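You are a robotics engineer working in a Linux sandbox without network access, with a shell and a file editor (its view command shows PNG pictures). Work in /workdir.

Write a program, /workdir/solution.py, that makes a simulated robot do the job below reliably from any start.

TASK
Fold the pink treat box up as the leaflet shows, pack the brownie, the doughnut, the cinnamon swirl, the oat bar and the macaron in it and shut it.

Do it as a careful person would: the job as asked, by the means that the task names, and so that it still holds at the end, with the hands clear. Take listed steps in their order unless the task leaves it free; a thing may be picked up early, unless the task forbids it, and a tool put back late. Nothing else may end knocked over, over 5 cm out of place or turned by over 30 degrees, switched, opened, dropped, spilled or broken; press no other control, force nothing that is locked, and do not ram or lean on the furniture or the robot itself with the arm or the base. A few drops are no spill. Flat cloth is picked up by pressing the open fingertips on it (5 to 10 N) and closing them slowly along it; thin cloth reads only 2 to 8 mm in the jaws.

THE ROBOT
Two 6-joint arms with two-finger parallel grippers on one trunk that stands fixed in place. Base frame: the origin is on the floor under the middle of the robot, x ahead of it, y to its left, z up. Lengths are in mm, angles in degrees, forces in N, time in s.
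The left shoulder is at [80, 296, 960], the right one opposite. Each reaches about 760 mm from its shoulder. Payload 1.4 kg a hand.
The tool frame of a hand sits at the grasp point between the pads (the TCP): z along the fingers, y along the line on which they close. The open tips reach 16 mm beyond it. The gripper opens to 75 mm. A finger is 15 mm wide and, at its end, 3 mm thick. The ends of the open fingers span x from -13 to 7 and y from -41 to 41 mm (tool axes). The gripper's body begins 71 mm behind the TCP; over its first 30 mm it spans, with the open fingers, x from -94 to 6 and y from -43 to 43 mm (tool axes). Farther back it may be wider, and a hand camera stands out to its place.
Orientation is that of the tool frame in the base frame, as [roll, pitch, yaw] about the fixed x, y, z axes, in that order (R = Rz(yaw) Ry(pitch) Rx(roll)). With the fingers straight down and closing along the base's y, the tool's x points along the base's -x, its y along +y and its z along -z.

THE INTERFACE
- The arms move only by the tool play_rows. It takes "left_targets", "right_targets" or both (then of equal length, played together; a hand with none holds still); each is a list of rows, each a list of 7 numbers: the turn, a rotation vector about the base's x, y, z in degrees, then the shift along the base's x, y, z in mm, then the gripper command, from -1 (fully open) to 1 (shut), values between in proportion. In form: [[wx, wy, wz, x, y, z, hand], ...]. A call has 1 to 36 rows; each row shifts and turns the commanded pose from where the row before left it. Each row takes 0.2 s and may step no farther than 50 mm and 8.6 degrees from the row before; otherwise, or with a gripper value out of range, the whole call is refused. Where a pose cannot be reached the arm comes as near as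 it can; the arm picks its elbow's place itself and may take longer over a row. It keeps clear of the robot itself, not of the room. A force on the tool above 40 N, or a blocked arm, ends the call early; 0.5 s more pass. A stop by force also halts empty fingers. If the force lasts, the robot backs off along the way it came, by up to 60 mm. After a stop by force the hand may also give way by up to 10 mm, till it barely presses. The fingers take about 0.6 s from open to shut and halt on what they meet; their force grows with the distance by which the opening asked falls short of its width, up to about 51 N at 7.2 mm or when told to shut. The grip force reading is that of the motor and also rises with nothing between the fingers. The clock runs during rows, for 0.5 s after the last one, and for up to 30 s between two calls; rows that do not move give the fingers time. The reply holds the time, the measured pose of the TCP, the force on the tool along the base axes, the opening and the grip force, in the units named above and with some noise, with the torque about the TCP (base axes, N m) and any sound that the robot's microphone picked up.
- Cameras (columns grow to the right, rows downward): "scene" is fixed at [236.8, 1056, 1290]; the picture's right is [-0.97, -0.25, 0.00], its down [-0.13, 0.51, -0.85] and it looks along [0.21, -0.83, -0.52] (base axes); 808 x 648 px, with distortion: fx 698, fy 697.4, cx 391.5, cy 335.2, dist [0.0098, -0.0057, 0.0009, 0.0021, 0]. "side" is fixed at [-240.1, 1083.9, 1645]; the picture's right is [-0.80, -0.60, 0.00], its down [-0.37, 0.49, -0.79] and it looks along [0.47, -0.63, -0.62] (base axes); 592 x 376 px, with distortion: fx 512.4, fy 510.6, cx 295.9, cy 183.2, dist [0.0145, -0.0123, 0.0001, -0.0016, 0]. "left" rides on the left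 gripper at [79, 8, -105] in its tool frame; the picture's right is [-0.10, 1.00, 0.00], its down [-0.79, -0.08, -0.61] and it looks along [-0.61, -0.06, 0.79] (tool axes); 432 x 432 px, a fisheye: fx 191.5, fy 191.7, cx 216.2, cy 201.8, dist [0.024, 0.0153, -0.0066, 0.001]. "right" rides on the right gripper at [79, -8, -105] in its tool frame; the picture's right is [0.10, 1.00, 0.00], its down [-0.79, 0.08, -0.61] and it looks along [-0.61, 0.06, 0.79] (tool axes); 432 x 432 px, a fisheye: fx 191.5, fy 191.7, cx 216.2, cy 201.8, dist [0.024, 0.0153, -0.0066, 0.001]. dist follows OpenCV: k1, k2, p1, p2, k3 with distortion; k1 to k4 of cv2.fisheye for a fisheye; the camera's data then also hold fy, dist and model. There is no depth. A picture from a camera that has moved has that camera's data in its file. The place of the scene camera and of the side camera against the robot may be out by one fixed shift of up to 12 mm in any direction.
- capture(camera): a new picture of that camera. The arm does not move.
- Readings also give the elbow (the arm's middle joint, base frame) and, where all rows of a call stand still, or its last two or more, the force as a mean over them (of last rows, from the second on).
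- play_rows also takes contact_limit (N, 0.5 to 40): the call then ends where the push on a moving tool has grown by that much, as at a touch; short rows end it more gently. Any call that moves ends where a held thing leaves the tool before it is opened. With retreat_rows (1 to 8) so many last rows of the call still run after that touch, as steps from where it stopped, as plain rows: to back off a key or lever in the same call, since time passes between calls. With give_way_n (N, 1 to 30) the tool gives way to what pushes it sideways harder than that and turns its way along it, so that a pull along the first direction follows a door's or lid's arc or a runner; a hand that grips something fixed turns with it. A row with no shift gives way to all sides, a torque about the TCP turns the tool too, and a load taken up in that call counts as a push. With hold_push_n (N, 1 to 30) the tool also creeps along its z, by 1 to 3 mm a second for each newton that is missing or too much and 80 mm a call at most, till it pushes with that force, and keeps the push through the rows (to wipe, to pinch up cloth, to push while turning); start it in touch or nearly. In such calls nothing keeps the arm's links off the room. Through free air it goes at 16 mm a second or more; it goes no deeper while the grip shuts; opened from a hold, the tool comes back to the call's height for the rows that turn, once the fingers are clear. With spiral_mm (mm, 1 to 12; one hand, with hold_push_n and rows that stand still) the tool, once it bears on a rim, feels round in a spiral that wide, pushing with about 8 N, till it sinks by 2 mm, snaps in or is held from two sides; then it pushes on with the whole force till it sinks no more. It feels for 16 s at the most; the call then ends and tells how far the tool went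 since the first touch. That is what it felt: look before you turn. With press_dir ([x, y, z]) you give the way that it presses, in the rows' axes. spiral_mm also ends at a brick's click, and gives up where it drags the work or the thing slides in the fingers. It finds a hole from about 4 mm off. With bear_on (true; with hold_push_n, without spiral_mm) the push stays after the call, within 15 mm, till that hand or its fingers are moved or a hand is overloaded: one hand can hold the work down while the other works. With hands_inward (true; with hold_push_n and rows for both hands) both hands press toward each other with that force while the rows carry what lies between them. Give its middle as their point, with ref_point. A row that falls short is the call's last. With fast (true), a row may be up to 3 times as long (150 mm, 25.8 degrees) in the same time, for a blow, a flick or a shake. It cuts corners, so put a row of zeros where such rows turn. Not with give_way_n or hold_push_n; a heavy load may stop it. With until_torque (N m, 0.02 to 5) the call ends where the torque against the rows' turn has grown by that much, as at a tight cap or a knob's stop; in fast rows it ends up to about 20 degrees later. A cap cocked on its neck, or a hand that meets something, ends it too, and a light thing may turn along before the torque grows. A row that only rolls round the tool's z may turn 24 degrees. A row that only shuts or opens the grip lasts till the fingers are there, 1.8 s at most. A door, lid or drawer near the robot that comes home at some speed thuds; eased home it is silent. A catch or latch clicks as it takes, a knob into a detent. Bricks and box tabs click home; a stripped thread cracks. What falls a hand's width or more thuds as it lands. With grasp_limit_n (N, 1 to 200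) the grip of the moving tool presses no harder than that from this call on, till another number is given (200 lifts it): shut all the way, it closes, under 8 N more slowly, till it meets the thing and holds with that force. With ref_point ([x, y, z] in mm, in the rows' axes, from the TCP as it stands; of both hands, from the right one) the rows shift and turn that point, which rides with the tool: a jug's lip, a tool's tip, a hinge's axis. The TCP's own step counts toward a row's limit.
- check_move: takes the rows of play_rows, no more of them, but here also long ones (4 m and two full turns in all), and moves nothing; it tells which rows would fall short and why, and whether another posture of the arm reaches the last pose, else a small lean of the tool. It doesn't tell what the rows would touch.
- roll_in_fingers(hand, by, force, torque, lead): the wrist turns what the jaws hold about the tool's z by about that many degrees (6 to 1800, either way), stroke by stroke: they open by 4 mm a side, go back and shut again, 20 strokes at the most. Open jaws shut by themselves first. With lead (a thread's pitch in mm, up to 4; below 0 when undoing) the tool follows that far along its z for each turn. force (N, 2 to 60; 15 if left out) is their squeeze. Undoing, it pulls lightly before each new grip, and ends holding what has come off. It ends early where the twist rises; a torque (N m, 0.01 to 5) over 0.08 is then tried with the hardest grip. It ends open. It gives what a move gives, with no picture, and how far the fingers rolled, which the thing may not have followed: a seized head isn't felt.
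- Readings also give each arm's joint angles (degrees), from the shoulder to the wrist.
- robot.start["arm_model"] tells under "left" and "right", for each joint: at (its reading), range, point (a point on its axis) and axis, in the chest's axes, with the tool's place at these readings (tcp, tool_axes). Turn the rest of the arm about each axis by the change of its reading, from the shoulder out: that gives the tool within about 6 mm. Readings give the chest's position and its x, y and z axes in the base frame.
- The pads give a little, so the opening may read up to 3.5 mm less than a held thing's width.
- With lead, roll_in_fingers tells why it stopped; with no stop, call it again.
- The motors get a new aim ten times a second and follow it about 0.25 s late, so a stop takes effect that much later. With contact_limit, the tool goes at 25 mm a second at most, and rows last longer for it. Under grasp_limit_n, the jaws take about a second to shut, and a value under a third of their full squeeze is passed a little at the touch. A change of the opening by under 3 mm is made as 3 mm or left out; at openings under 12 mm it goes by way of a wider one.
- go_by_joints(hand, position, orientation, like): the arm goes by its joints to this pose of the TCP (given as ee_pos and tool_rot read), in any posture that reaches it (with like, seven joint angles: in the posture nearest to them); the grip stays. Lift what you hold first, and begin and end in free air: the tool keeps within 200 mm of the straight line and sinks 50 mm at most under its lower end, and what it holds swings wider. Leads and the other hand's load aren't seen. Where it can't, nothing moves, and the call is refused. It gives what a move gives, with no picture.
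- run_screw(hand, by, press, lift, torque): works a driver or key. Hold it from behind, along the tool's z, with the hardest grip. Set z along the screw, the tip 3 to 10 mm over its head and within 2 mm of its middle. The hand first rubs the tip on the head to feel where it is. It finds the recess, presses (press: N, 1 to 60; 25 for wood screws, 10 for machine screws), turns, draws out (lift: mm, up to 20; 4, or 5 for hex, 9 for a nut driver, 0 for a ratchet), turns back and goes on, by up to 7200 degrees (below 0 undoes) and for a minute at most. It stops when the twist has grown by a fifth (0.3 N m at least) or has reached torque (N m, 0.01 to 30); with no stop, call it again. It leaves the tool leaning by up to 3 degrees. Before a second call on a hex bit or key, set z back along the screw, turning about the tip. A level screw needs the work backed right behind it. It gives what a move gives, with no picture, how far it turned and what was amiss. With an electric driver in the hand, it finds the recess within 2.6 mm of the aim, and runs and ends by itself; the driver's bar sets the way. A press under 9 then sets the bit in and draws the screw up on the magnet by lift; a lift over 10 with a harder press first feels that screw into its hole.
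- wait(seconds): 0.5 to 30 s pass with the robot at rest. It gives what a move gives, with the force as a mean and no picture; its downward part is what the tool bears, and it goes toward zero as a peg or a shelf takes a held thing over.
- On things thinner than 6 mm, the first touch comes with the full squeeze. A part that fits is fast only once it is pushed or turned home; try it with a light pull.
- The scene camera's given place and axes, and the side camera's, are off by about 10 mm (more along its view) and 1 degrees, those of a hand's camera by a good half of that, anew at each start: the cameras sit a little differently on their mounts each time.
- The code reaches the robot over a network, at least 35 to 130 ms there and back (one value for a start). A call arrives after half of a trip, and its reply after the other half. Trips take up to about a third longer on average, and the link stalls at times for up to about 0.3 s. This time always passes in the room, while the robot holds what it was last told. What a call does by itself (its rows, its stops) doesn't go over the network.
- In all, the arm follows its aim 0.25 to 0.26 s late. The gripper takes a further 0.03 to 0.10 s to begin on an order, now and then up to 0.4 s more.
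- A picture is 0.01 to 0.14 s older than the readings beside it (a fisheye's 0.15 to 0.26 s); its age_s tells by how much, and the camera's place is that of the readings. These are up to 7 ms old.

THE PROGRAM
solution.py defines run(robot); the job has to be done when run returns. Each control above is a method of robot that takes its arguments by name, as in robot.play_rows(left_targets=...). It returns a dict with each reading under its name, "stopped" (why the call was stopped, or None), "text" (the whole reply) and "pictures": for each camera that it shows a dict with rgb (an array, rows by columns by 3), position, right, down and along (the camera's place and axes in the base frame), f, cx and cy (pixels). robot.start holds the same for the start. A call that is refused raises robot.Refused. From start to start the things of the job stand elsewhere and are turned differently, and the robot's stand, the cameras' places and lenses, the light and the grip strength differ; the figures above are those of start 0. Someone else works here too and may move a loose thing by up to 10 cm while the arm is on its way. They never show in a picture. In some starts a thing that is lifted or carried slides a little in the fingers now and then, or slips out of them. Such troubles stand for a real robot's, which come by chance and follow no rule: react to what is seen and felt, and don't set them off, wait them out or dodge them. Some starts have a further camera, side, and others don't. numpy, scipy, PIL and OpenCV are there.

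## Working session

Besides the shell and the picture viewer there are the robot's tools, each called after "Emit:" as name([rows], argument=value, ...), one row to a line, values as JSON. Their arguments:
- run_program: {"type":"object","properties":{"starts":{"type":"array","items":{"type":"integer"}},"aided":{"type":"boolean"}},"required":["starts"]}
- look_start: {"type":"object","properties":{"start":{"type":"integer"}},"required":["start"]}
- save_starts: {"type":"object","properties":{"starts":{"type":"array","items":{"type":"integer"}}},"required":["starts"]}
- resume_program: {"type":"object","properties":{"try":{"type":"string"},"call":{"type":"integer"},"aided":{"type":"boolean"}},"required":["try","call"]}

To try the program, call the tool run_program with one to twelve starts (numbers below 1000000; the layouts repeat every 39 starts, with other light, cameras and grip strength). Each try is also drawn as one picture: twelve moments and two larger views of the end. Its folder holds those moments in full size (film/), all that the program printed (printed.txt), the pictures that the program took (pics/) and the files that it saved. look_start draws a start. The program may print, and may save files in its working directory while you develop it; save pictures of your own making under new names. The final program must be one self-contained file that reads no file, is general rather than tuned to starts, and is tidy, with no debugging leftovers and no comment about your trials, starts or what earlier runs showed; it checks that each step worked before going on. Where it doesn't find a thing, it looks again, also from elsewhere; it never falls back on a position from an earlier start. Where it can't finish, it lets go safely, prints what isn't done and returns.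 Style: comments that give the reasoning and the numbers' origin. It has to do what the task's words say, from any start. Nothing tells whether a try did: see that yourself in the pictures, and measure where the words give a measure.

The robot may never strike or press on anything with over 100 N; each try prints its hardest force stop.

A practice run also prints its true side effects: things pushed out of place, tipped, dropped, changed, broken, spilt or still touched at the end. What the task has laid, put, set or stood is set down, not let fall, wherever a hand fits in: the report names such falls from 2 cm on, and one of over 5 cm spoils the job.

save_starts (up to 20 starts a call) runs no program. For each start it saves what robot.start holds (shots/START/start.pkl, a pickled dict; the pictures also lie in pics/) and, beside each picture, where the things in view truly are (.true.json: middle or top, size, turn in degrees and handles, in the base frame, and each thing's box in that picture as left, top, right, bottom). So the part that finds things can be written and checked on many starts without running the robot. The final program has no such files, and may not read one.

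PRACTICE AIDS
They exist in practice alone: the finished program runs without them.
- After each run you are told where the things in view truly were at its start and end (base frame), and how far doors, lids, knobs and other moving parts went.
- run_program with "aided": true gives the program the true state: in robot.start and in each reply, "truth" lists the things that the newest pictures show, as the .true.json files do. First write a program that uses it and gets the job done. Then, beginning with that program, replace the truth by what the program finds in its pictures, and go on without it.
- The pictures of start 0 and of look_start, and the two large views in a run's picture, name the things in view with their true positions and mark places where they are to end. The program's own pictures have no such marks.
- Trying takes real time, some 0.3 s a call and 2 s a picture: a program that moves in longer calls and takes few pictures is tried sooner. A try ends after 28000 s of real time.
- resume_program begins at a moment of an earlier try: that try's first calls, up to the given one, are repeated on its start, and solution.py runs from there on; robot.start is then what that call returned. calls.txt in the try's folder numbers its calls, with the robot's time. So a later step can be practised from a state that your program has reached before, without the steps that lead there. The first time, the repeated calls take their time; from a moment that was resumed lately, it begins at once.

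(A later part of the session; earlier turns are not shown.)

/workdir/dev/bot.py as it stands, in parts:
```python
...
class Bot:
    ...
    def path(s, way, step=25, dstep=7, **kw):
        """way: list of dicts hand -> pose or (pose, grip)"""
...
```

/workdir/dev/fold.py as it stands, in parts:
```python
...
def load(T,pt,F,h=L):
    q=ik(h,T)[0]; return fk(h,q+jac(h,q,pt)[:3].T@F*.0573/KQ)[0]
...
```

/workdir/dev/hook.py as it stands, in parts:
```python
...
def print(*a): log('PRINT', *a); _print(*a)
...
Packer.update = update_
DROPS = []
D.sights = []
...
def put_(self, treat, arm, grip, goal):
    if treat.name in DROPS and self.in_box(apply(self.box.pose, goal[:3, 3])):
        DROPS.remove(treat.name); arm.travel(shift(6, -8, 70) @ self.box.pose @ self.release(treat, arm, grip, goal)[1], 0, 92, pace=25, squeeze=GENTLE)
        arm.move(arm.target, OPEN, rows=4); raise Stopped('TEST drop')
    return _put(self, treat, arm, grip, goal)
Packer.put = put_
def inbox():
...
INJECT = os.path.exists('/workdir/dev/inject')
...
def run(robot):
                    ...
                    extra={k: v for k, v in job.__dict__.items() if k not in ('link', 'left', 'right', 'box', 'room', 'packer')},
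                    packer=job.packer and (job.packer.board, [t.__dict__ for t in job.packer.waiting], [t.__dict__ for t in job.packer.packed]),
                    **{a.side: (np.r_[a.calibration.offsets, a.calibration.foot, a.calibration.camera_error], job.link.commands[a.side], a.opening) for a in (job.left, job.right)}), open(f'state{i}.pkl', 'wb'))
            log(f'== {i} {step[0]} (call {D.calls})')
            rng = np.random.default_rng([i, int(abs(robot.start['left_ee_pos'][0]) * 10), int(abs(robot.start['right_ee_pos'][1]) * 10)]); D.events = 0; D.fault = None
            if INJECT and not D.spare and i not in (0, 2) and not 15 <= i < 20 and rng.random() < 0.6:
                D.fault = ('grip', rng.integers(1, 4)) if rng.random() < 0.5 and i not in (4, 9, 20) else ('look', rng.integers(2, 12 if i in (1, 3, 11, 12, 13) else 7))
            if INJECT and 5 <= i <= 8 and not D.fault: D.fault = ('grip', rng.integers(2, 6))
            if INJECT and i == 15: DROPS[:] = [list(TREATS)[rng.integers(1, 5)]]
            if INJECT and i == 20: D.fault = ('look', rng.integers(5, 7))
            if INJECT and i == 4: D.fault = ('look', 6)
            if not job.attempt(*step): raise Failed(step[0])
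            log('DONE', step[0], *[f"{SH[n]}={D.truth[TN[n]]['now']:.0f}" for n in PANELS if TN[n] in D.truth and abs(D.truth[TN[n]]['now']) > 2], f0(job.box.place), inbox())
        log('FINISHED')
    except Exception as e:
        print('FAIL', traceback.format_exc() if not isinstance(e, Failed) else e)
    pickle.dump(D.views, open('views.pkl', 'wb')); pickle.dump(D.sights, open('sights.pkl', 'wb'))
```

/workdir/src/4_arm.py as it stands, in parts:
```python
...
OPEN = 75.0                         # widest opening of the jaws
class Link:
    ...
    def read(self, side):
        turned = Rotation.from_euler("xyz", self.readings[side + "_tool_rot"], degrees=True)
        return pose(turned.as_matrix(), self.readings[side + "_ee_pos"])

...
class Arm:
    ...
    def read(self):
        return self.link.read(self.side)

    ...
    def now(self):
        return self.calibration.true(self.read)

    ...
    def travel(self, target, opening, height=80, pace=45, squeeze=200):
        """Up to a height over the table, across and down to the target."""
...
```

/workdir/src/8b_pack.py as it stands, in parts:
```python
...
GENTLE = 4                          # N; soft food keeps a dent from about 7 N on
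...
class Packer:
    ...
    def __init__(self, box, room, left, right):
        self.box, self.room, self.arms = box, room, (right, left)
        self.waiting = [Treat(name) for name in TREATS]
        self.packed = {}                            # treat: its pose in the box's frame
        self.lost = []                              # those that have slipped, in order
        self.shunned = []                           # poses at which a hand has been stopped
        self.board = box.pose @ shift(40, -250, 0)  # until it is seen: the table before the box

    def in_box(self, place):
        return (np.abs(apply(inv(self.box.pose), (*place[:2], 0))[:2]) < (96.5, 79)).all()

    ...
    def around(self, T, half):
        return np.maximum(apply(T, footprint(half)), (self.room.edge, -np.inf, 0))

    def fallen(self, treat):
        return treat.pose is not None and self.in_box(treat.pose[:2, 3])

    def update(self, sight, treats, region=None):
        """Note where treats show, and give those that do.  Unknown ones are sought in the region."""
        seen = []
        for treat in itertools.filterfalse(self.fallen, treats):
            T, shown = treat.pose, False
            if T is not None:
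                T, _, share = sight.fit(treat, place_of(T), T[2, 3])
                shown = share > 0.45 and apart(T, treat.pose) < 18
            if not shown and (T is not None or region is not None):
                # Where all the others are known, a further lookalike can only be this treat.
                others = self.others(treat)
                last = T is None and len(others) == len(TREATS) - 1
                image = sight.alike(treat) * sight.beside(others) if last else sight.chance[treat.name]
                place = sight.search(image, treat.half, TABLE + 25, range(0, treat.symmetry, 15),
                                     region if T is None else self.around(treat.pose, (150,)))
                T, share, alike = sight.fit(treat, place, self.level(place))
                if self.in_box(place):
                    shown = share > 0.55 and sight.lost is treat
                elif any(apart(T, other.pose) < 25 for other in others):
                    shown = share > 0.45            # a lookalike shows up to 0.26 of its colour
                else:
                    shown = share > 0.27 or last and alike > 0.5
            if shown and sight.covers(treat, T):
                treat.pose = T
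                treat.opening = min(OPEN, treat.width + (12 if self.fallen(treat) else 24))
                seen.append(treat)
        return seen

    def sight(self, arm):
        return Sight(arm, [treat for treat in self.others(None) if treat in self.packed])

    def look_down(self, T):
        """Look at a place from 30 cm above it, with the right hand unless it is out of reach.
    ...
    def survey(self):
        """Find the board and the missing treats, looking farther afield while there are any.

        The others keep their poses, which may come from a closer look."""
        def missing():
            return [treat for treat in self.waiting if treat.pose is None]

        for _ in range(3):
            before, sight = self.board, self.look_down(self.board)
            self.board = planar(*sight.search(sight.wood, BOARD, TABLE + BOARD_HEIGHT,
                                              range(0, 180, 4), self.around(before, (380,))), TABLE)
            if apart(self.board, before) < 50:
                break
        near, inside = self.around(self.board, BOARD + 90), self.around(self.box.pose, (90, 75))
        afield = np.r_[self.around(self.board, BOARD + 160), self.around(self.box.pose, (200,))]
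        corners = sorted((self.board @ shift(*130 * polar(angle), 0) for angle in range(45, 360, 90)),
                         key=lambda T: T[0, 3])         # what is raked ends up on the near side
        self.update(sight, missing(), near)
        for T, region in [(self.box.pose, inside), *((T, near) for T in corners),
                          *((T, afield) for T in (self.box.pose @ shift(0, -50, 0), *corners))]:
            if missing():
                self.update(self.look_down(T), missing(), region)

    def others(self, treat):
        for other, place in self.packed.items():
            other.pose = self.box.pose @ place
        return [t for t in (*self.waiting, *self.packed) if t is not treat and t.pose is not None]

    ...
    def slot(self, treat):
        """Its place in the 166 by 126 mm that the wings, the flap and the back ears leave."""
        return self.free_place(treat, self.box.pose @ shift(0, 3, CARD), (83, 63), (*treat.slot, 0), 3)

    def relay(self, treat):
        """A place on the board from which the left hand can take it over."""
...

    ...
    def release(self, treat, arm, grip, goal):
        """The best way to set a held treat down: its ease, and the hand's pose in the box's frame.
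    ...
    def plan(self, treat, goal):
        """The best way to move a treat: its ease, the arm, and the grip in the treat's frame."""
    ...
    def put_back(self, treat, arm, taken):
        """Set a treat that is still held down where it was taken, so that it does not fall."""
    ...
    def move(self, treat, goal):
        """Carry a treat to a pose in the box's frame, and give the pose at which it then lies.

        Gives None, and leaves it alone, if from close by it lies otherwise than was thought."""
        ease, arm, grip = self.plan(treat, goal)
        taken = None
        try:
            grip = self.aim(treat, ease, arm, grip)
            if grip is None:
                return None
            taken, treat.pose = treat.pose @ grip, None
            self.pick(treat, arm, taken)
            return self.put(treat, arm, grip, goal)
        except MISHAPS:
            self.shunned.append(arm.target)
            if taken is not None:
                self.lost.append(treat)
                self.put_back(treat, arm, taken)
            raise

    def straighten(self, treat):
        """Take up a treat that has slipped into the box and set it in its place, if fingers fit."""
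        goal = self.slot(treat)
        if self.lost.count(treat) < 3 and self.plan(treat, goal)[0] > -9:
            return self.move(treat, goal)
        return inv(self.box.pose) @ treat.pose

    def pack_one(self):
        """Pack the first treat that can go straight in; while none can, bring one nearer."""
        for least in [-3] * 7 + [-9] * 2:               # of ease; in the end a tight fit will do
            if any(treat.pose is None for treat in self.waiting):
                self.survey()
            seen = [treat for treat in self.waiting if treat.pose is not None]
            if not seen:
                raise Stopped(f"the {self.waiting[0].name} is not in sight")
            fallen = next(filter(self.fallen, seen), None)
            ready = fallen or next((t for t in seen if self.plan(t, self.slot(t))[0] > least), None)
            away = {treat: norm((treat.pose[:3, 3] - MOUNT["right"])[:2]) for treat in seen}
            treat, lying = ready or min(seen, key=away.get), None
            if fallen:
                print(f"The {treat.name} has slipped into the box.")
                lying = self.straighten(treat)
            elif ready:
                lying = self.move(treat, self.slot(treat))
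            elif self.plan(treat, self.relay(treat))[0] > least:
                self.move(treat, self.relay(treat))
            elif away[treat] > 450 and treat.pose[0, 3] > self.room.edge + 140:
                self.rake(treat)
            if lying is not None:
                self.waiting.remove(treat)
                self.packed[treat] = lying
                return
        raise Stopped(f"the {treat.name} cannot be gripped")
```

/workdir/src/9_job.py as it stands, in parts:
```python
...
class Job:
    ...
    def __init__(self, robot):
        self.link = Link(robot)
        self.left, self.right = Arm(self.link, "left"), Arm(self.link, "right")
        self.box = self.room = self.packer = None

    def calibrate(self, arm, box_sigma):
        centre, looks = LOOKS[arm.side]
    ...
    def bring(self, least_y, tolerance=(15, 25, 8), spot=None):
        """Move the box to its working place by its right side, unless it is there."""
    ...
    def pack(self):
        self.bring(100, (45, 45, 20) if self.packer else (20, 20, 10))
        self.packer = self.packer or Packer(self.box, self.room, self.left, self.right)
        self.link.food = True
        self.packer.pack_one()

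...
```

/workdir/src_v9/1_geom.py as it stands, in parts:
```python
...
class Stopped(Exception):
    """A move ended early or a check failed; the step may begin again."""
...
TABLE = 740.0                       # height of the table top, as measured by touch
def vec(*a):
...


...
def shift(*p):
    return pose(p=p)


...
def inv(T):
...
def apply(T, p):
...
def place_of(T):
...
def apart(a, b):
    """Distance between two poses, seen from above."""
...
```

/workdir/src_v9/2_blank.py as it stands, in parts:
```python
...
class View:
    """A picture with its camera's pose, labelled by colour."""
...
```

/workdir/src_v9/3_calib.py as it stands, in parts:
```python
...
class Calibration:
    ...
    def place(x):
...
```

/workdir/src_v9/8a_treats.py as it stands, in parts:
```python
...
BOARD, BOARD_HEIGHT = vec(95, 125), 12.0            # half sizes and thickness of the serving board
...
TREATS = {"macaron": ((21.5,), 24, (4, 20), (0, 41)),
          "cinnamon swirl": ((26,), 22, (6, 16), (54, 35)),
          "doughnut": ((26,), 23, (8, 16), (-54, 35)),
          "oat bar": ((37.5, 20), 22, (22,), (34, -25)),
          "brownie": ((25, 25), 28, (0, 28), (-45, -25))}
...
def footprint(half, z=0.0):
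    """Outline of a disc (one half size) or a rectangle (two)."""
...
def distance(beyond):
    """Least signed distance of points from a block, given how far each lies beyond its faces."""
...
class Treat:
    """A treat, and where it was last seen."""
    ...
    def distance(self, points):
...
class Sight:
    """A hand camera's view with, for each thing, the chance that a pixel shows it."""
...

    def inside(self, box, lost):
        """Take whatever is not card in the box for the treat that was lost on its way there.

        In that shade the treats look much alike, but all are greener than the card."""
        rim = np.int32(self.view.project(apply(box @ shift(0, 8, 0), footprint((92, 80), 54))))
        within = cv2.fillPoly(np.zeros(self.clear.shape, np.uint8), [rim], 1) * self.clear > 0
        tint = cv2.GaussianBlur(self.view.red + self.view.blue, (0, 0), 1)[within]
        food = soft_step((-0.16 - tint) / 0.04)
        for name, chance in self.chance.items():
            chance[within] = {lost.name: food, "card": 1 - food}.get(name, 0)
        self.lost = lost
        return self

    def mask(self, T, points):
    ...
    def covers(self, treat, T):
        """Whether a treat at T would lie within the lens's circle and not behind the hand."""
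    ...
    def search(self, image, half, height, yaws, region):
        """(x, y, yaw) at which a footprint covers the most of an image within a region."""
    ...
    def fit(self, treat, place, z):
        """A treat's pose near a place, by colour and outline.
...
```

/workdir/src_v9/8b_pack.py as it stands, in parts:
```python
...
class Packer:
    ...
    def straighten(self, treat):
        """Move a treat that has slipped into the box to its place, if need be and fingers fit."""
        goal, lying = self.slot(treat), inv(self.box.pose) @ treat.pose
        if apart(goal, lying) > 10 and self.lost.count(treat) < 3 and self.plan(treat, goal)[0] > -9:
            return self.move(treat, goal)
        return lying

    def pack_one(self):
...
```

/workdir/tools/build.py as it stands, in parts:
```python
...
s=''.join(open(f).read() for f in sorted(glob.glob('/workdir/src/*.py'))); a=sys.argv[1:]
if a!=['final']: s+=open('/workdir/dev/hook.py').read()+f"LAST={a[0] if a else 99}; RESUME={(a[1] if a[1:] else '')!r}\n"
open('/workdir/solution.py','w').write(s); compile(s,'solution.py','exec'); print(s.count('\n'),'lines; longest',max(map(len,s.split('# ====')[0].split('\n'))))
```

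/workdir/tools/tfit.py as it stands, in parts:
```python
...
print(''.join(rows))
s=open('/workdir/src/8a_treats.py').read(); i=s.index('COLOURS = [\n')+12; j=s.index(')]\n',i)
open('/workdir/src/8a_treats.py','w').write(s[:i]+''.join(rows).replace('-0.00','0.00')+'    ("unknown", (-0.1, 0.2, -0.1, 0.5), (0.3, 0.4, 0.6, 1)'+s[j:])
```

View /workdir/out/a.png

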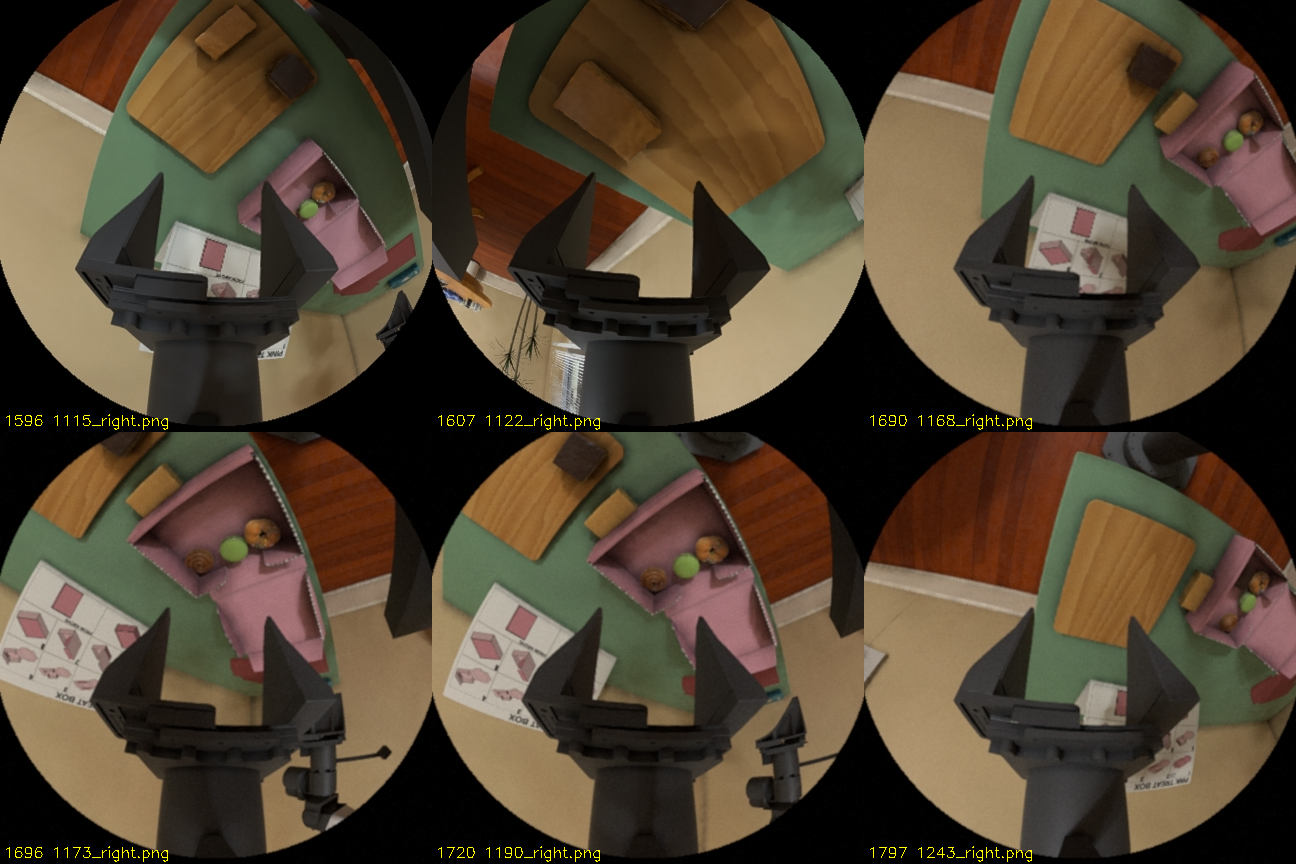

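```bash
cd /workdir; python3 - <<'E'
def sub(f,a,b):
    s=open(f).read(); assert s.count(a)==1,(f,a); open(f,'w').write(s.replace(a,b))
P='src/8b_pack.py'
sub(P,'''        """Take up a treat that has slipped into the box and set it in its place, if fingers fit."""
        goal = self.slot(treat)
        if self.lost.count(treat) < 3 and self.plan(treat, goal)[0] > -9:
            return self.move(treat, goal)
        return inv(self.box.pose) @ treat.pose
''','''        """Move a treat that has slipped into the box to its place, if need be and fingers fit."""
        goal, lying = self.slot(treat), inv(self.box.pose) @ treat.pose
        if apart(goal, lying) > 10 and self.lost.count(treat) < 3 and self.plan(treat, goal)[0] > -9:
            return self.move(treat, goal)
        return lying
''')
sub(P,'''                elif any(apart(T, other.pose) < 25 for other in others):
                    shown = share > 0.45            # a lookalike shows up to 0.26 of its colour
''','''                elif any(other.distance(T[None, :3, 3]) < treat.half[-1] - 8 for other in others):
                    shown = share > 0.45            # another treat or its shadow scores up to 0.38
''')
sub(P,'''        self.shunned = []  ''','''        self.lost_over_box = False                  # where the hand was when the last one did
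        self.shunned = []  ''')
sub(P,'''    def update(self, sight, treats''','''    def hemmed_in(self):
        """Whether a treat has slipped to the foot of the front wall, so that no finger fits there."""
        foot = apply(self.box.pose, vec(*[(x, -79, 10) for x in range(-90, 91, 15)]))
        return any(treat.distance(foot) < 15 for treat in self.lost
                   if treat in self.waiting and treat.pose is not None and not self.fallen(treat))

    def update(self, sight, treats''')
sub(P,'''        return Sight(arm, [treat for treat in self.others(None) if treat in self.packed])
''','''        sight = Sight(arm, [treat for treat in self.others(None) if treat in self.packed])
        if any(treat.name == "oat bar" for treat in self.lost):
            sight.off_board(self.board, self.box.pose)
        return sight
''')
sub(P,'''        for _ in range(3):
            before, sight = self.board''','''        inside = self.around(self.box.pose, (90, 75))
        if self.lost_over_box:
            self.lost_over_box = False
            self.update(self.look_down(self.box.pose), self.lost[-1:], inside)
        for _ in range(3):
            before, sight = self.board''')
sub(P,'''        near, inside = self.around(self.board, BOARD + 90), self.around(self.box.pose, (90, 75))
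''','''        near = self.around(self.board, BOARD + 90)
''')
sub(P,'''                self.put_back(treat, arm, taken)
            raise
''','''                self.put_back(treat, arm, taken)
                self.lost_over_box = self.in_box(arm.now[:2, 3])
            raise
''')
sub(P,'''            elif self.plan(treat, self.relay(treat))[0] > least:
''','''            elif self.hemmed_in():
                raise Stopped("a treat lies against the box")
            elif self.plan(treat, self.relay(treat))[0] > least:
''')
sub('src/8a_treats.py','''    def inside(self, box, lost):''','''    def off_board(self, board, box):
        """With no wood around it the oat bar passes for wood itself, and nothing else does
        between the board and the box."""
        between = self.mask(np.eye(4), np.r_[apply(board, footprint(BOARD)),
                                             apply(box, footprint((120, 100)))])
        wood = self.chance["board"] * (between > self.mask(board, footprint(BOARD + 10, 6)))
        self.chance["oat bar"] += wood
        self.chance["board"] -= wood

    def inside(self, box, lost):''')
sub('src/9_job.py','''        self.bring(100, (45, 45, 20) if self.packer else (20, 20, 10))
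''','''        if self.packer and self.packer.hemmed_in():
            self.packing_y = self.box.place[1] + 50
            self.bring(self.packing_y)
        self.bring(self.packing_y, (45, 45, 20) if self.packer else (20, 20, 10))
''')
sub('src/9_job.py','''        self.box = self.room = self.packer = None
''','''        self.box = self.room = self.packer = None
        self.packing_y = 100                        # near enough for the right arm to fill the box
''')
H='dev/hook.py'
sub(H,'''    if treat.name in DROPS and self.in_box(apply(self.box.pose, goal[:3, 3])):
        DROPS.remove(treat.name); arm.travel(shift(6, -8, 70) @ self.box.pose @ self.release(treat, arm, grip, goal)[1], 0, 92, pace=25, squeeze=GENTLE)
        arm.move(arm.target, OPEN, rows=4); raise Stopped('TEST drop')
''','''    if treat.name in DROPS and self.in_box(apply(self.box.pose, goal[:3, 3])):
        y = DROPS.pop(treat.name); T = shift(0, y - goal[1, 3], 72) @ self.release(treat, arm, grip, goal)[1]
        arm.travel(self.box.pose @ T, 0, 92, pace=25, squeeze=GENTLE)
        arm.move(arm.target, OPEN, rows=4); arm.move(shift(0, 25, 0) @ arm.target); raise Stopped(f'TEST drop at {y}')
''')
sub(H,'DROPS = []','DROPS = {}')
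sub(H,'''            if INJECT and i == 15: DROPS[:] = [list(TREATS)[rng.integers(1, 5)]]
''','''            if os.path.exists('/workdir/dev/drops') and i == 15: DROPS.update({'oat bar': rng.choice([-104, -104, -115]), list(TREATS)[rng.choice([0, 1, 2, 4])]: rng.choice([-30, -30, -108])})
''')
E
grep -n "^def vec" -A3 src/1_geom.py; grep -n "^MISHAPS" src/*.py; rm dev/inject; touch dev/drops; python3 tools/build.py 99
cat > /tmp/t.py <<'E'
exec(open('/workdir/tools/lib.py').read())
import types
S=pickle.load(open('/workdir/runs/128_start9/sights.pkl','rb'))
for s in S:
    if 1685<s['t']<1800:
        p={**s['data'],'rgb':cv2.imdecode(s['png'],1)}; v=View(p,True); v.pose=s['pose']
        g=Sight(types.SimpleNamespace(view=lambda:v,now=s['now'],gap=s['gap'])); g.off_board(s['board'],s['box']); t=Treat('oat bar')
        pl=g.search(g.chance['oat bar'],t.half,TABLE+25,range(0,180,15),apply(s['board'],footprint(BOARD+90)))
        T,sh,al=g.fit(t,pl,TABLE); print(round(s['t']),place_of(T),round(sh,2),round(al,2),g.covers(t,T))
E
python3 /tmp/t.py
```

```text
33:def vec(*a):
34-    return np.array(a, float)
35-
36-
src/1_geom.py:24:MISHAPS = (Stopped, ValueError, IndexError, cv2.error)  # the latter from fits to useless pictures
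2328 lines; longest 103
1690 [453.   -2.   -2.3] 0.6 0.73 True
1696 [452.   4.   0.] 0.68 0.84 True
1699 [450.5   1.5  -0.8] 0.61 0.77 True
1703 [451.  -3.  -3.] 0.55 0.69 True
1708 [452.    2.5   0. ] 0.66 0.8 False
1713 [467.5  -2.5  -0.8] 0.4 0.5 False
1720 [450.    5.   -1.5] 0.64 0.8 True
1724 [451.5  -0.5  -1.5] 0.62 0.77 True
1728 [450.  -3.  -3.] 0.55 0.68 True
1732 [452.   2.   0.] 0.67 0.8 False
1737 [464.   -3.    1.5] 0.39 0.49 False
1743 [440.5  -1.5  -2.3] 0.6 0.69 False
1746 [434.   -4.    5.2] 0.41 0.48 False
1783 [453.    0.    0.8] 0.53 0.78 True
1789 [450.5   4.    1.5] 0.59 0.81 True
1793 [449.5   1.    0. ] 0.54 0.8 True
1797 [451.5  -5.    0. ] 0.5 0.7 True
```

Emit:
run_program(starts=[9,27,15,30,3], aided=true)

```text
start 9: the program ran to its end; ended at 1612 s after 995 calls; force stops 0; side effects: none; picture: runs/129_start9/film.png
truly, at the start (base frame, mm): pink treat box middle [522.0, 224.0, 741.0], turned -35.0 degrees; brownie middle [401.0, -80.0, 766.0], turned -85.0 degrees; pink treat box inside top [523.0, 225.0, 743.0], turned -35.0 degrees; doughnut middle [486.0, -79.0, 763.0], turned -89.0 degrees; cinnamon swirl middle [571.0, -78.0, 763.0], turned -49.0 degrees; oat bar middle [426.0, -183.0, 763.0], turned -2.0 degrees; macaron middle [546.0, -181.0, 764.0], turned -89.0 degrees; pink treat box left front ear middle [361.0, 207.0, 741.0], turned to -0.0 degrees (shut 90.0, open 0.0); pink treat box inner wall middle [428.0, 88.0, 741.0], turned to -0.0 degrees (shut 90.0, open 0.0); pink treat box wall top middle [445.0, 112.0, 741.0], turned to -0.0 degrees (shut 90.0, open 0.0); pink treat box front wall middle [462.0, 136.0, 741.0], turned to -0.0 degrees (shut 90.0, open 0.0); pink treat box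 left side middle [420.0, 293.0, 741.0], turned to 0.0 degrees (shut 90.0, open 0.0); pink treat box right front ear middle [563.0, 67.0, 741.0], turned to -0.0 degrees (shut 90.0, open 0.0); serving board middle [485.0, -134.0, 746.0], turned -89.0 degrees; pink treat box left back ear middle [480.0, 380.0, 741.0], turned to 0.0 degrees (shut 90.0, open 0.0); pink treat box right side middle [623.0, 154.0, 741.0], turned to 0.0 degrees (shut 90.0, open 0.0)
truly, at the end (base frame, mm): pink treat box middle [404.0, 69.0, 741.0], turned 0.0 degrees; brownie middle [366.0, 62.0, 757.0], turned -96.0 degrees; pink treat box inside top [404.0, 70.0, 743.0], turned 0.0 degrees; doughnut middle [367.0, 116.0, 754.0], turned -90.0 degrees; cinnamon swirl middle [467.0, 116.0, 754.0], turned -34.0 degrees; oat bar middle [446.0, 48.0, 754.0], turned 0.0 degrees; macaron middle [420.0, 122.0, 755.0], turned -22.0 degrees; pink treat box left back ear middle [337.0, 145.0, 768.0], turned to 89.6 degrees (shut 90.0, open 0.0); pink treat box back wall middle [404.0, 148.0, 768.0], turned to 90.0 degrees (shut 90.0, open 0.0); serving board middle [490.0, -170.0, 746.0], turned -76.0 degrees; pink treat box right back ear middle [471.0, 144.0, 768.0], turned to 89.6 degrees (shut 90.0, open 0.0); pink treat box lid middle [404.0, 74.0, 791.0], turned to 92.6 degrees (shut 90.0, open 0.0); pink treat box left lid wing middle [314.0, 72.0, 771.0], turned to 97.1 degrees (shut 90.0, open 0.0); pink treat box left side middle [307.0, 69.0, 768.0], turned to 89.5 degrees (shut 90.0, open 0.0); pink treat box left front ear middle [336.0, -7.0, 768.0], turned to 89.6 degrees (shut 90.0, open 0.0); pink treat box wall top middle [404.0, -7.0, 795.0], turned to 87.8 degrees (shut 90.0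, open 0.0)
truly, parts that move: pink treat box left front ear turns from 90 (shut) to 0 (open) degrees: -0 at the start, -1.2 to 153.2 on the way, 89.6 at the end; pink treat box inner wall turns from 90 (shut) to 0 (open) degrees: -0 at the start, -0 to 126.4 on the way, 91.4 at the end; pink treat box wall top turns from 90 (shut) to 0 (open) degrees: -0 at the start, -0.1 to 92.6 on the way, 87.8 at the end; pink treat box front wall turns from 90 (shut) to 0 (open) degrees: -0 at the start, -0.1 to 90.8 on the way, 89.5 at the end; pink treat box left side turns from 90 (shut) to 0 (open) degrees: 0 at the start, 0 to 135.2 on the way, 89.5 at the end; pink treat box right front ear turns from 90 (shut) to 0 (open) degrees: -0 at the start, -0.6 to 152.7 on the way, 89.6 at the end; pink treat box left back ear turns from 90 (shut) to 0 (open) degrees: 0 at the start, -1.2 to 154 on the way, 89.6 at the end; pink treat box right side turns from 90 (shut) to 0 (open) degrees: 0 at the start, 0 to 134.4 on the way, 89.7 at the end
pack treat 1 of 5: TEST drop at -30
The macaron has slipped into the box.
pack treat 4 of 5: TEST drop at -115
pack treat 5 of 5: right arm: stopped in row 28 (right hand): the held thing left the tool; the commanded pose is now the measured one
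pack treat 5 of 5: the oat bar is not between the fingers
pack treat 5 of 5: the oat bar is not between the fingers

start 27: the program ran to its end; ended at 1642 s after 1009 calls; force stops 1, the hardest at 40 N; side effects: oat bar broken; picture: runs/129_start27/film.png
truly, at the start (base frame, mm): pink treat box middle [365.0, 169.0, 741.0], turned -7.0 degrees; brownie middle [251.0, -78.0, 766.0], turned -93.0 degrees; pink treat box inside top [365.0, 171.0, 743.0], turned -7.0 degrees; doughnut middle [335.0, -88.0, 763.0], turned -97.0 degrees; cinnamon swirl middle [420.0, -98.0, 763.0], turned -57.0 degrees; oat bar middle [262.0, -183.0, 763.0], turned -10.0 degrees; macaron middle [381.0, -197.0, 764.0], turned -97.0 degrees; serving board middle [327.0, -142.0, 746.0], turned -97.0 degrees; pink treat box front wall middle [352.0, 64.0, 741.0], turned to -0.0 degrees (shut 90.0, open 0.0); pink treat box wall top middle [349.0, 34.0, 741.0], turned to -0.0 degrees (shut 90.0, open 0.0); pink treat box left front ear middle [230.0, 79.0, 741.0], turned to -0.0 degrees (shut 90.0, open 0.0); pink treat box inner wall middle [345.0, 5.0, 741.0], turned to -0.0 degrees (shut 90.0, open 0.0); pink treat box left side middle [243.0, 183.0, 741.0], turned to 0.0 degrees (shut 90.0, open 0.0); pink treat box right front ear middle [475.0, 50.0, 741.0], turned to -0.0 degrees (shut 90.0, open 0.0); pink treat box right side middle [487.0, 154.0, 741.0], turned to 0.0 degrees (shut 90.0, open 0.0); pink treat box back wall middle [377.0, 274.0, 741.0], turned to -0.0 degrees (shut 90.0, open 0.0)
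truly, at the end (base frame, mm): pink treat box middle [392.0, 66.0, 741.0], turned -1.0 degrees; serving board middle [327.0, -142.0, 746.0], turned -97.0 degrees; pink treat box left back ear middle [326.0, 143.0, 768.0], turned to 89.5 degrees (shut 90.0, open 0.0); pink treat box back wall middle [394.0, 146.0, 768.0], turned to 87.7 degrees (shut 90.0, open 0.0); pink treat box lid middle [392.0, 73.0, 794.0], turned to 92.9 degrees (shut 90.0, open 0.0); pink treat box left lid wing middle [303.0, 72.0, 773.0], turned to 96.5 degrees (shut 90.0, open 0.0); pink treat box left side middle [296.0, 68.0, 768.0], turned to 89.4 degrees (shut 90.0, open 0.0); pink treat box wall top middle [391.0, -10.0, 795.0], turned to 88.3 degrees (shut 90.0, open 0.0); pink treat box front wall middle [391.0, -14.0, 768.0], turned to 89.5 degrees (shut 90.0, open 0.0); pink treat box inner wall middle [391.0, -6.0, 769.0], turned to 91.0 degrees (shut 90.0, open 0.0); pink treat box lid flap middle [391.0, -2.0, 771.0], turned to 86.8 degrees (shut 90.0, open 0.0)
truly, parts that move: pink treat box front wall turns from 90 (shut) to 0 (open) degrees: -0 at the start, -0.1 to 90.6 on the way, 89.5 at the end; pink treat box wall top turns from 90 (shut) to 0 (open) degrees: -0 at the start, -0 to 91.9 on the way, 88.3 at the end; pink treat box left front ear turns from 90 (shut) to 0 (open) degrees: -0 at the start, -0.2 to 152.2 on the way, 89.6 at the end; pink treat box inner wall turns from 90 (shut) to 0 (open) degrees: -0 at the start, -0 to 126.2 on the way, 91 at the end; pink treat box left side turns from 90 (shut) to 0 (open) degrees: 0 at the start, 0 to 134.1 on the way, 89.4 at the end; pink treat box right front ear turns from 90 (shut) to 0 (open) degrees: -0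 at the start, -1.3 to 151.9 on the way, 89.6 at the end; pink treat box right side turns from 90 (shut) to 0 (open) degrees: 0 at the start, 0 to 135.3 on the way, 89.4 at the end; pink treat box back wall turns from 90 (shut) to 0 (open) degrees: -0 at the start, -0.6 to 90.5 on the way, 87.7 at the end
pack treat 1 of 5: right arm: stopped in row 1 (right hand): the held thing left the tool; the commanded pose is now the measured one
pack treat 2 of 5: TEST drop at -30
The cinnamon swirl has slipped into the box.
pack treat 4 of 5: TEST drop at -104
shut the lid: the lid stands at only 80 degrees

start 15: the program ran to its end; ended at 1712 s after 1057 calls; force stops 0; side effects: none; picture: runs/129_start15/film.png
truly, at the start (base frame, mm): pink treat box middle [401.0, 345.0, 741.0], turned 36.0 degrees; brownie middle [370.0, -119.0, 766.0], turned 13.0 degrees; pink treat box inside top [400.0, 346.0, 743.0], turned 36.0 degrees; doughnut middle [357.0, -35.0, 763.0], turned 9.0 degrees; cinnamon swirl middle [343.0, 49.0, 763.0], turned 49.0 degrees; oat bar middle [468.0, -80.0, 763.0], turned 96.0 degrees; macaron middle [449.0, 39.0, 764.0], turned 9.0 degrees; pink treat box left side middle [302.0, 272.0, 741.0], turned to 0.0 degrees (shut 90.0, open 0.0); pink treat box left back ear middle [240.0, 356.0, 741.0], turned to 0.0 degrees (shut 90.0, open 0.0); pink treat box left front ear middle [364.0, 187.0, 741.0], turned to -0.0 degrees (shut 90.0, open 0.0); pink treat box back wall middle [338.0, 430.0, 741.0], turned to -0.0 degrees (shut 90.0, open 0.0); pink treat box front wall middle [464.0, 260.0, 741.0], turned to -0.0 degrees (shut 90.0, open 0.0); pink treat box left lid wing middle [186.0, 447.0, 741.0], turned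 to 0.0 degrees (shut 90.0, open 0.0); pink treat box wall top middle [482.0, 235.0, 741.0], turned to -0.0 degrees (shut 90.0, open 0.0); pink treat box inner wall middle [499.0, 212.0, 741.0], turned to -0.0 degrees (shut 90.0, open 0.0); pink treat box lid middle [279.0, 511.0, 741.0], turned to -0.0 degrees (shut 90.0, open 0.0)
truly, at the end (base frame, mm): pink treat box middle [384.0, 205.0, 741.0], turned -7.0 degrees; brownie middle [338.0, 191.0, 757.0], turned 83.0 degrees; pink treat box inside top [384.0, 207.0, 743.0], turned -7.0 degrees; doughnut middle [337.0, 247.0, 754.0], turned 36.0 degrees; cinnamon swirl middle [439.0, 237.0, 754.0], turned -3.0 degrees; oat bar middle [423.0, 179.0, 754.0], turned 173.0 degrees; macaron middle [392.0, 247.0, 755.0], turned -86.0 degrees; pink treat box left back ear middle [327.0, 289.0, 768.0], turned to 89.5 degrees (shut 90.0, open 0.0); pink treat box back wall middle [394.0, 285.0, 768.0], turned to 87.6 degrees (shut 90.0, open 0.0); pink treat box left lid wing middle [294.0, 221.0, 774.0], turned to 92.6 degrees (shut 90.0, open 0.0); pink treat box lid middle [385.0, 212.0, 795.0], turned to 92.2 degrees (shut 90.0, open 0.0); pink treat box right back ear middle [460.0, 272.0, 768.0], turned to 89.5 degrees (shut 90.0, open 0.0); pink treat box left side middle [288.0, 218.0, 768.0], turned to 89.4 degrees (shut 90.0, open 0.0); pink treat box right lid wing middle [473.0, 198.0, 775.0], turned to 98.3 degrees (shut 90.0, open 0.0); pink treat box right side middle [480.0, 193.0, 768.0], turned to 89.7 degrees (shut 90.0, open 0.0); pink treat box wall top middle [374.0, 130.0, 795.0], turned to 87.4 degrees (shut 90.0, open 0.0)
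truly, parts that move: pink treat box left side turns from 90 (shut) to 0 (open) degrees: 0 at the start, 0 to 135 on the way, 89.4 at the end; pink treat box left back ear turns from 90 (shut) to 0 (open) degrees: 0 at the start, -1.1 to 153.7 on the way, 89.5 at the end; pink treat box left front ear turns from 90 (shut) to 0 (open) degrees: -0 at the start, -1.1 to 153.4 on the way, 89.6 at the end; pink treat box back wall turns from 90 (shut) to 0 (open) degrees: -0 at the start, -0.9 to 90.6 on the way, 87.6 at the end; pink treat box front wall turns from 90 (shut) to 0 (open) degrees: -0 at the start, -0.1 to 91.4 on the way, 89.5 at the end; pink treat box left lid wing turns from 90 (shut) to 0 (open) degrees: 0 at the start, 0 to 157.1 on the way, 92.6 at the end; pink treat box wall top turns from 90 (shut) to 0 (open) degrees: -0 at the start, -0.1 to 91 on the way, 87.4 at the end; pink treat box inner wall turns from 90 (shut) to 0 (open) degrees: -0 at the start, -0 to 126.9 on the way, 91.8 at the end
pack treat 3 of 5: TEST drop at -108
pack treat 3 of 5: left arm: stopped in row 2 (left hand): the held thing left the tool; the commanded pose is now the measured one
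pack treat 3 of 5: the doughnut is not between the fingers
pack treat 4 of 5: TEST drop at -115
pack treat 5 of 5: the oat bar is not between the fingers

start 30: the program ran to its end; ended at 1507 s after 954 calls; force stops 0; side effects: none; picture: runs/129_start30/film.png
truly, at the start (base frame, mm): pink treat box middle [471.0, 225.0, 741.0], turned -14.0 degrees; brownie middle [594.0, -189.0, 766.0], turned 99.0 degrees; pink treat box inside top [471.0, 226.0, 743.0], turned -14.0 degrees; doughnut middle [510.0, -197.0, 763.0], turned 95.0 degrees; cinnamon swirl middle [425.0, -204.0, 763.0], turned 135.0 degrees; oat bar middle [562.0, -88.0, 763.0], turned -178.0 degrees; macaron middle [442.0, -99.0, 764.0], turned 95.0 degrees; pink treat box left front ear middle [326.0, 152.0, 741.0], turned to -0.0 degrees (shut 90.0, open 0.0); pink treat box left side middle [351.0, 254.0, 741.0], turned to 0.0 degrees (shut 90.0, open 0.0); pink treat box wall top middle [438.0, 93.0, 741.0], turned to -0.0 degrees (shut 90.0, open 0.0); pink treat box front wall middle [445.0, 122.0, 741.0], turned to -0.0 degrees (shut 90.0, open 0.0); pink treat box inner wall middle [431.0, 64.0, 741.0], turned to -0.0 degrees (shut 90.0, open 0.0); pink treat box left back ear middle [377.0, 356.0, 741.0], turned to 0.0 degrees (shut 90.0, open 0.0); pink treat box right front ear middle [564.0, 93.0, 741.0], turned to -0.0 degrees (shut 90.0, open 0.0); pink treat box back wall middle [496.0, 327.0, 741.0], turned to -0.0 degrees (shut 90.0, open 0.0); pink treat box right side middle [590.0, 195.0, 741.0], turned to 0.0 degrees (shut 90.0, open 0.0)
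truly, at the end (base frame, mm): pink treat box middle [401.0, 75.0, 741.0], turned -3.0 degrees; brownie middle [353.0, 62.0, 757.0], turned 176.0 degrees; pink treat box inside top [401.0, 77.0, 743.0], turned -3.0 degrees; doughnut middle [349.0, 121.0, 754.0], turned 50.0 degrees; cinnamon swirl middle [454.0, 107.0, 754.0], turned 132.0 degrees; oat bar middle [445.0, 50.0, 754.0], turned 176.0 degrees; macaron middle [403.0, 120.0, 755.0], turned 168.0 degrees; pink treat box left back ear middle [338.0, 155.0, 768.0], turned to 89.6 degrees (shut 90.0, open 0.0); pink treat box back wall middle [406.0, 155.0, 768.0], turned to 88.9 degrees (shut 90.0, open 0.0); pink treat box right back ear middle [473.0, 147.0, 768.0], turned to 89.5 degrees (shut 90.0, open 0.0); serving board middle [506.0, -142.0, 746.0], turned 95.0 degrees; pink treat box lid middle [401.0, 81.0, 792.0], turned to 93.2 degrees (shut 90.0, open 0.0); pink treat box left lid wing middle [312.0, 84.0, 771.0], turned to 96.6 degrees (shut 90.0, open 0.0); pink treat box left side middle [305.0, 81.0, 768.0], turned to 89.5 degrees (shut 90.0, open 0.0); pink treat box right lid wing middle [491.0, 73.0, 771.0], turned to 97.0 degrees (shut 90.0, open 0.0); pink treat box wall top middle [397.0, -1.0, 795.0], turned to 87.3 degrees (shut 90.0, open 0.0)
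truly, parts that move: pink treat box left front ear turns from 90 (shut) to 0 (open) degrees: -0 at the start, -0.7 to 149.5 on the way, 89.6 at the end; pink treat box left side turns from 90 (shut) to 0 (open) degrees: 0 at the start, 0 to 134.8 on the way, 89.5 at the end; pink treat box wall top turns from 90 (shut) to 0 (open) degrees: -0 at the start, -0.2 to 88.8 on the way, 87.3 at the end; pink treat box front wall turns from 90 (shut) to 0 (open) degrees: -0 at the start, -0.1 to 90.6 on the way, 89.5 at the end; pink treat box inner wall turns from 90 (shut) to 0 (open) degrees: -0 at the start, -0 to 125.6 on the way, 91.9 at the end; pink treat box left back ear turns from 90 (shut) to 0 (open) degrees: 0 at the start, -0.7 to 154.3 on the way, 89.6 at the end; pink treat box right front ear turns from 90 (shut) to 0 (open) degrees: -0 at the start, -0.9 to 147.9 on the way, 89.6 at the end; pink treat box back wall turns from 90 (shut) to 0 (open) degrees: -0 at the start, -1.1 to 90.5 on the way, 88.9 at the end
pack treat 3 of 5: TEST drop at -108
pack treat 4 of 5: TEST drop at -104

start 3: the program ran to its end; ended at 1618 s after 995 calls; force stops 0; side effects: none; picture: runs/129_start3/film.png
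truly, at the start (base frame, mm): pink treat box middle [379.0, 255.0, 741.0], turned 37.0 degrees; brownie middle [556.0, -131.0, 766.0], turned 115.0 degrees; pink treat box inside top [377.0, 256.0, 743.0], turned 37.0 degrees; doughnut middle [477.0, -161.0, 763.0], turned 111.0 degrees; cinnamon swirl middle [397.0, -192.0, 763.0], turned 151.0 degrees; oat bar middle [498.0, -43.0, 763.0], turned -162.0 degrees; macaron middle [386.0, -86.0, 764.0], turned 111.0 degrees; pink treat box left front ear middle [345.0, 96.0, 741.0], turned to -0.0 degrees (shut 90.0, open 0.0); pink treat box left side middle [281.0, 180.0, 741.0], turned to 0.0 degrees (shut 90.0, open 0.0); pink treat box front wall middle [443.0, 171.0, 741.0], turned to -0.0 degrees (shut 90.0, open 0.0); pink treat box wall top middle [461.0, 147.0, 741.0], turned to -0.0 degrees (shut 90.0, open 0.0); serving board middle [459.0, -109.0, 746.0], turned 111.0 degrees; pink treat box inner wall middle [479.0, 124.0, 741.0], turned to -0.0 degrees (shut 90.0, open 0.0); pink treat box left back ear middle [217.0, 263.0, 741.0], turned to 0.0 degrees (shut 90.0, open 0.0); pink treat box back wall middle [314.0, 339.0, 741.0], turned to -0.0 degrees (shut 90.0, open 0.0); pink treat box right front ear middle [540.0, 246.0, 741.0], turned to -0.0 degrees (shut 90.0, open 0.0)
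truly, at the end (base frame, mm): pink treat box middle [376.0, 58.0, 741.0], turned 8.0 degrees; brownie middle [333.0, 36.0, 757.0], turned -172.0 degrees; pink treat box inside top [376.0, 59.0, 743.0], turned 8.0 degrees; doughnut middle [314.0, 86.0, 754.0], turned -124.0 degrees; cinnamon swirl middle [431.0, 103.0, 754.0], turned 164.0 degrees; oat bar middle [427.0, 41.0, 754.0], turned -174.0 degrees; macaron middle [371.0, 114.0, 755.0], turned 6.0 degrees; pink treat box back wall middle [365.0, 138.0, 768.0], turned to 86.6 degrees (shut 90.0, open 0.0); pink treat box left back ear middle [299.0, 124.0, 768.0], turned to 89.4 degrees (shut 90.0, open 0.0); pink treat box right back ear middle [432.0, 142.0, 768.0], turned to 89.4 degrees (shut 90.0, open 0.0); serving board middle [457.0, -119.0, 746.0], turned 110.0 degrees; pink treat box lid middle [375.0, 68.0, 811.0], turned to 80.8 degrees (shut 90.0, open 0.0); pink treat box left front ear middle [320.0, -27.0, 768.0], turned to 89.6 degrees (shut 90.0, open 0.0); pink treat box wall top middle [387.0, -17.0, 795.0], turned to 88.1 degrees (shut 90.0, open 0.0); pink treat box lid flap middle [385.0, -7.0, 805.0], turned to 93.1 degrees (shut 90.0, open 0.0); pink treat box front wall middle [387.0, -21.0, 768.0], turned to 89.5 degrees (shut 90.0, open 0.0)
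truly, parts that move: pink treat box left front ear turns from 90 (shut) to 0 (open) degrees: -0 at the start, -0.3 to 154.3 on the way, 89.6 at the end; pink treat box left side turns from 90 (shut) to 0 (open) degrees: 0 at the start, 0 to 134.2 on the way, 89.2 at the end; pink treat box front wall turns from 90 (shut) to 0 (open) degrees: -0 at the start, -0.1 to 90.6 on the way, 89.5 at the end; pink treat box wall top turns from 90 (shut) to 0 (open) degrees: -0 at the start, -0.1 to 89.5 on the way, 88.1 at the end; pink treat box inner wall turns from 90 (shut) to 0 (open) degrees: -0 at the start, -0 to 123.7 on the way, 91.1 at the end; pink treat box left back ear turns from 90 (shut) to 0 (open) degrees: 0 at the start, -0.6 to 153.8 on the way, 89.4 at the end; pink treat box back wall turns from 90 (shut) to 0 (open) degrees: -0 at the start, -0.8 to 90.5 on the way, 86.6 at the end; pink treat box right front ear turns from 90 (shut) to 0 (open) degrees: -0 at the start, -0.7 to 150.5 on the way, 89.6 at the end
pack treat 1 of 5: TEST drop at -108
pack treat 1 of 5: the macaron is not between the fingers
pack treat 3 of 5: right arm: stopped in row 10 (right hand): the held thing left the tool; the commanded pose is now the measured one
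pack treat 4 of 5: TEST drop at -104
```

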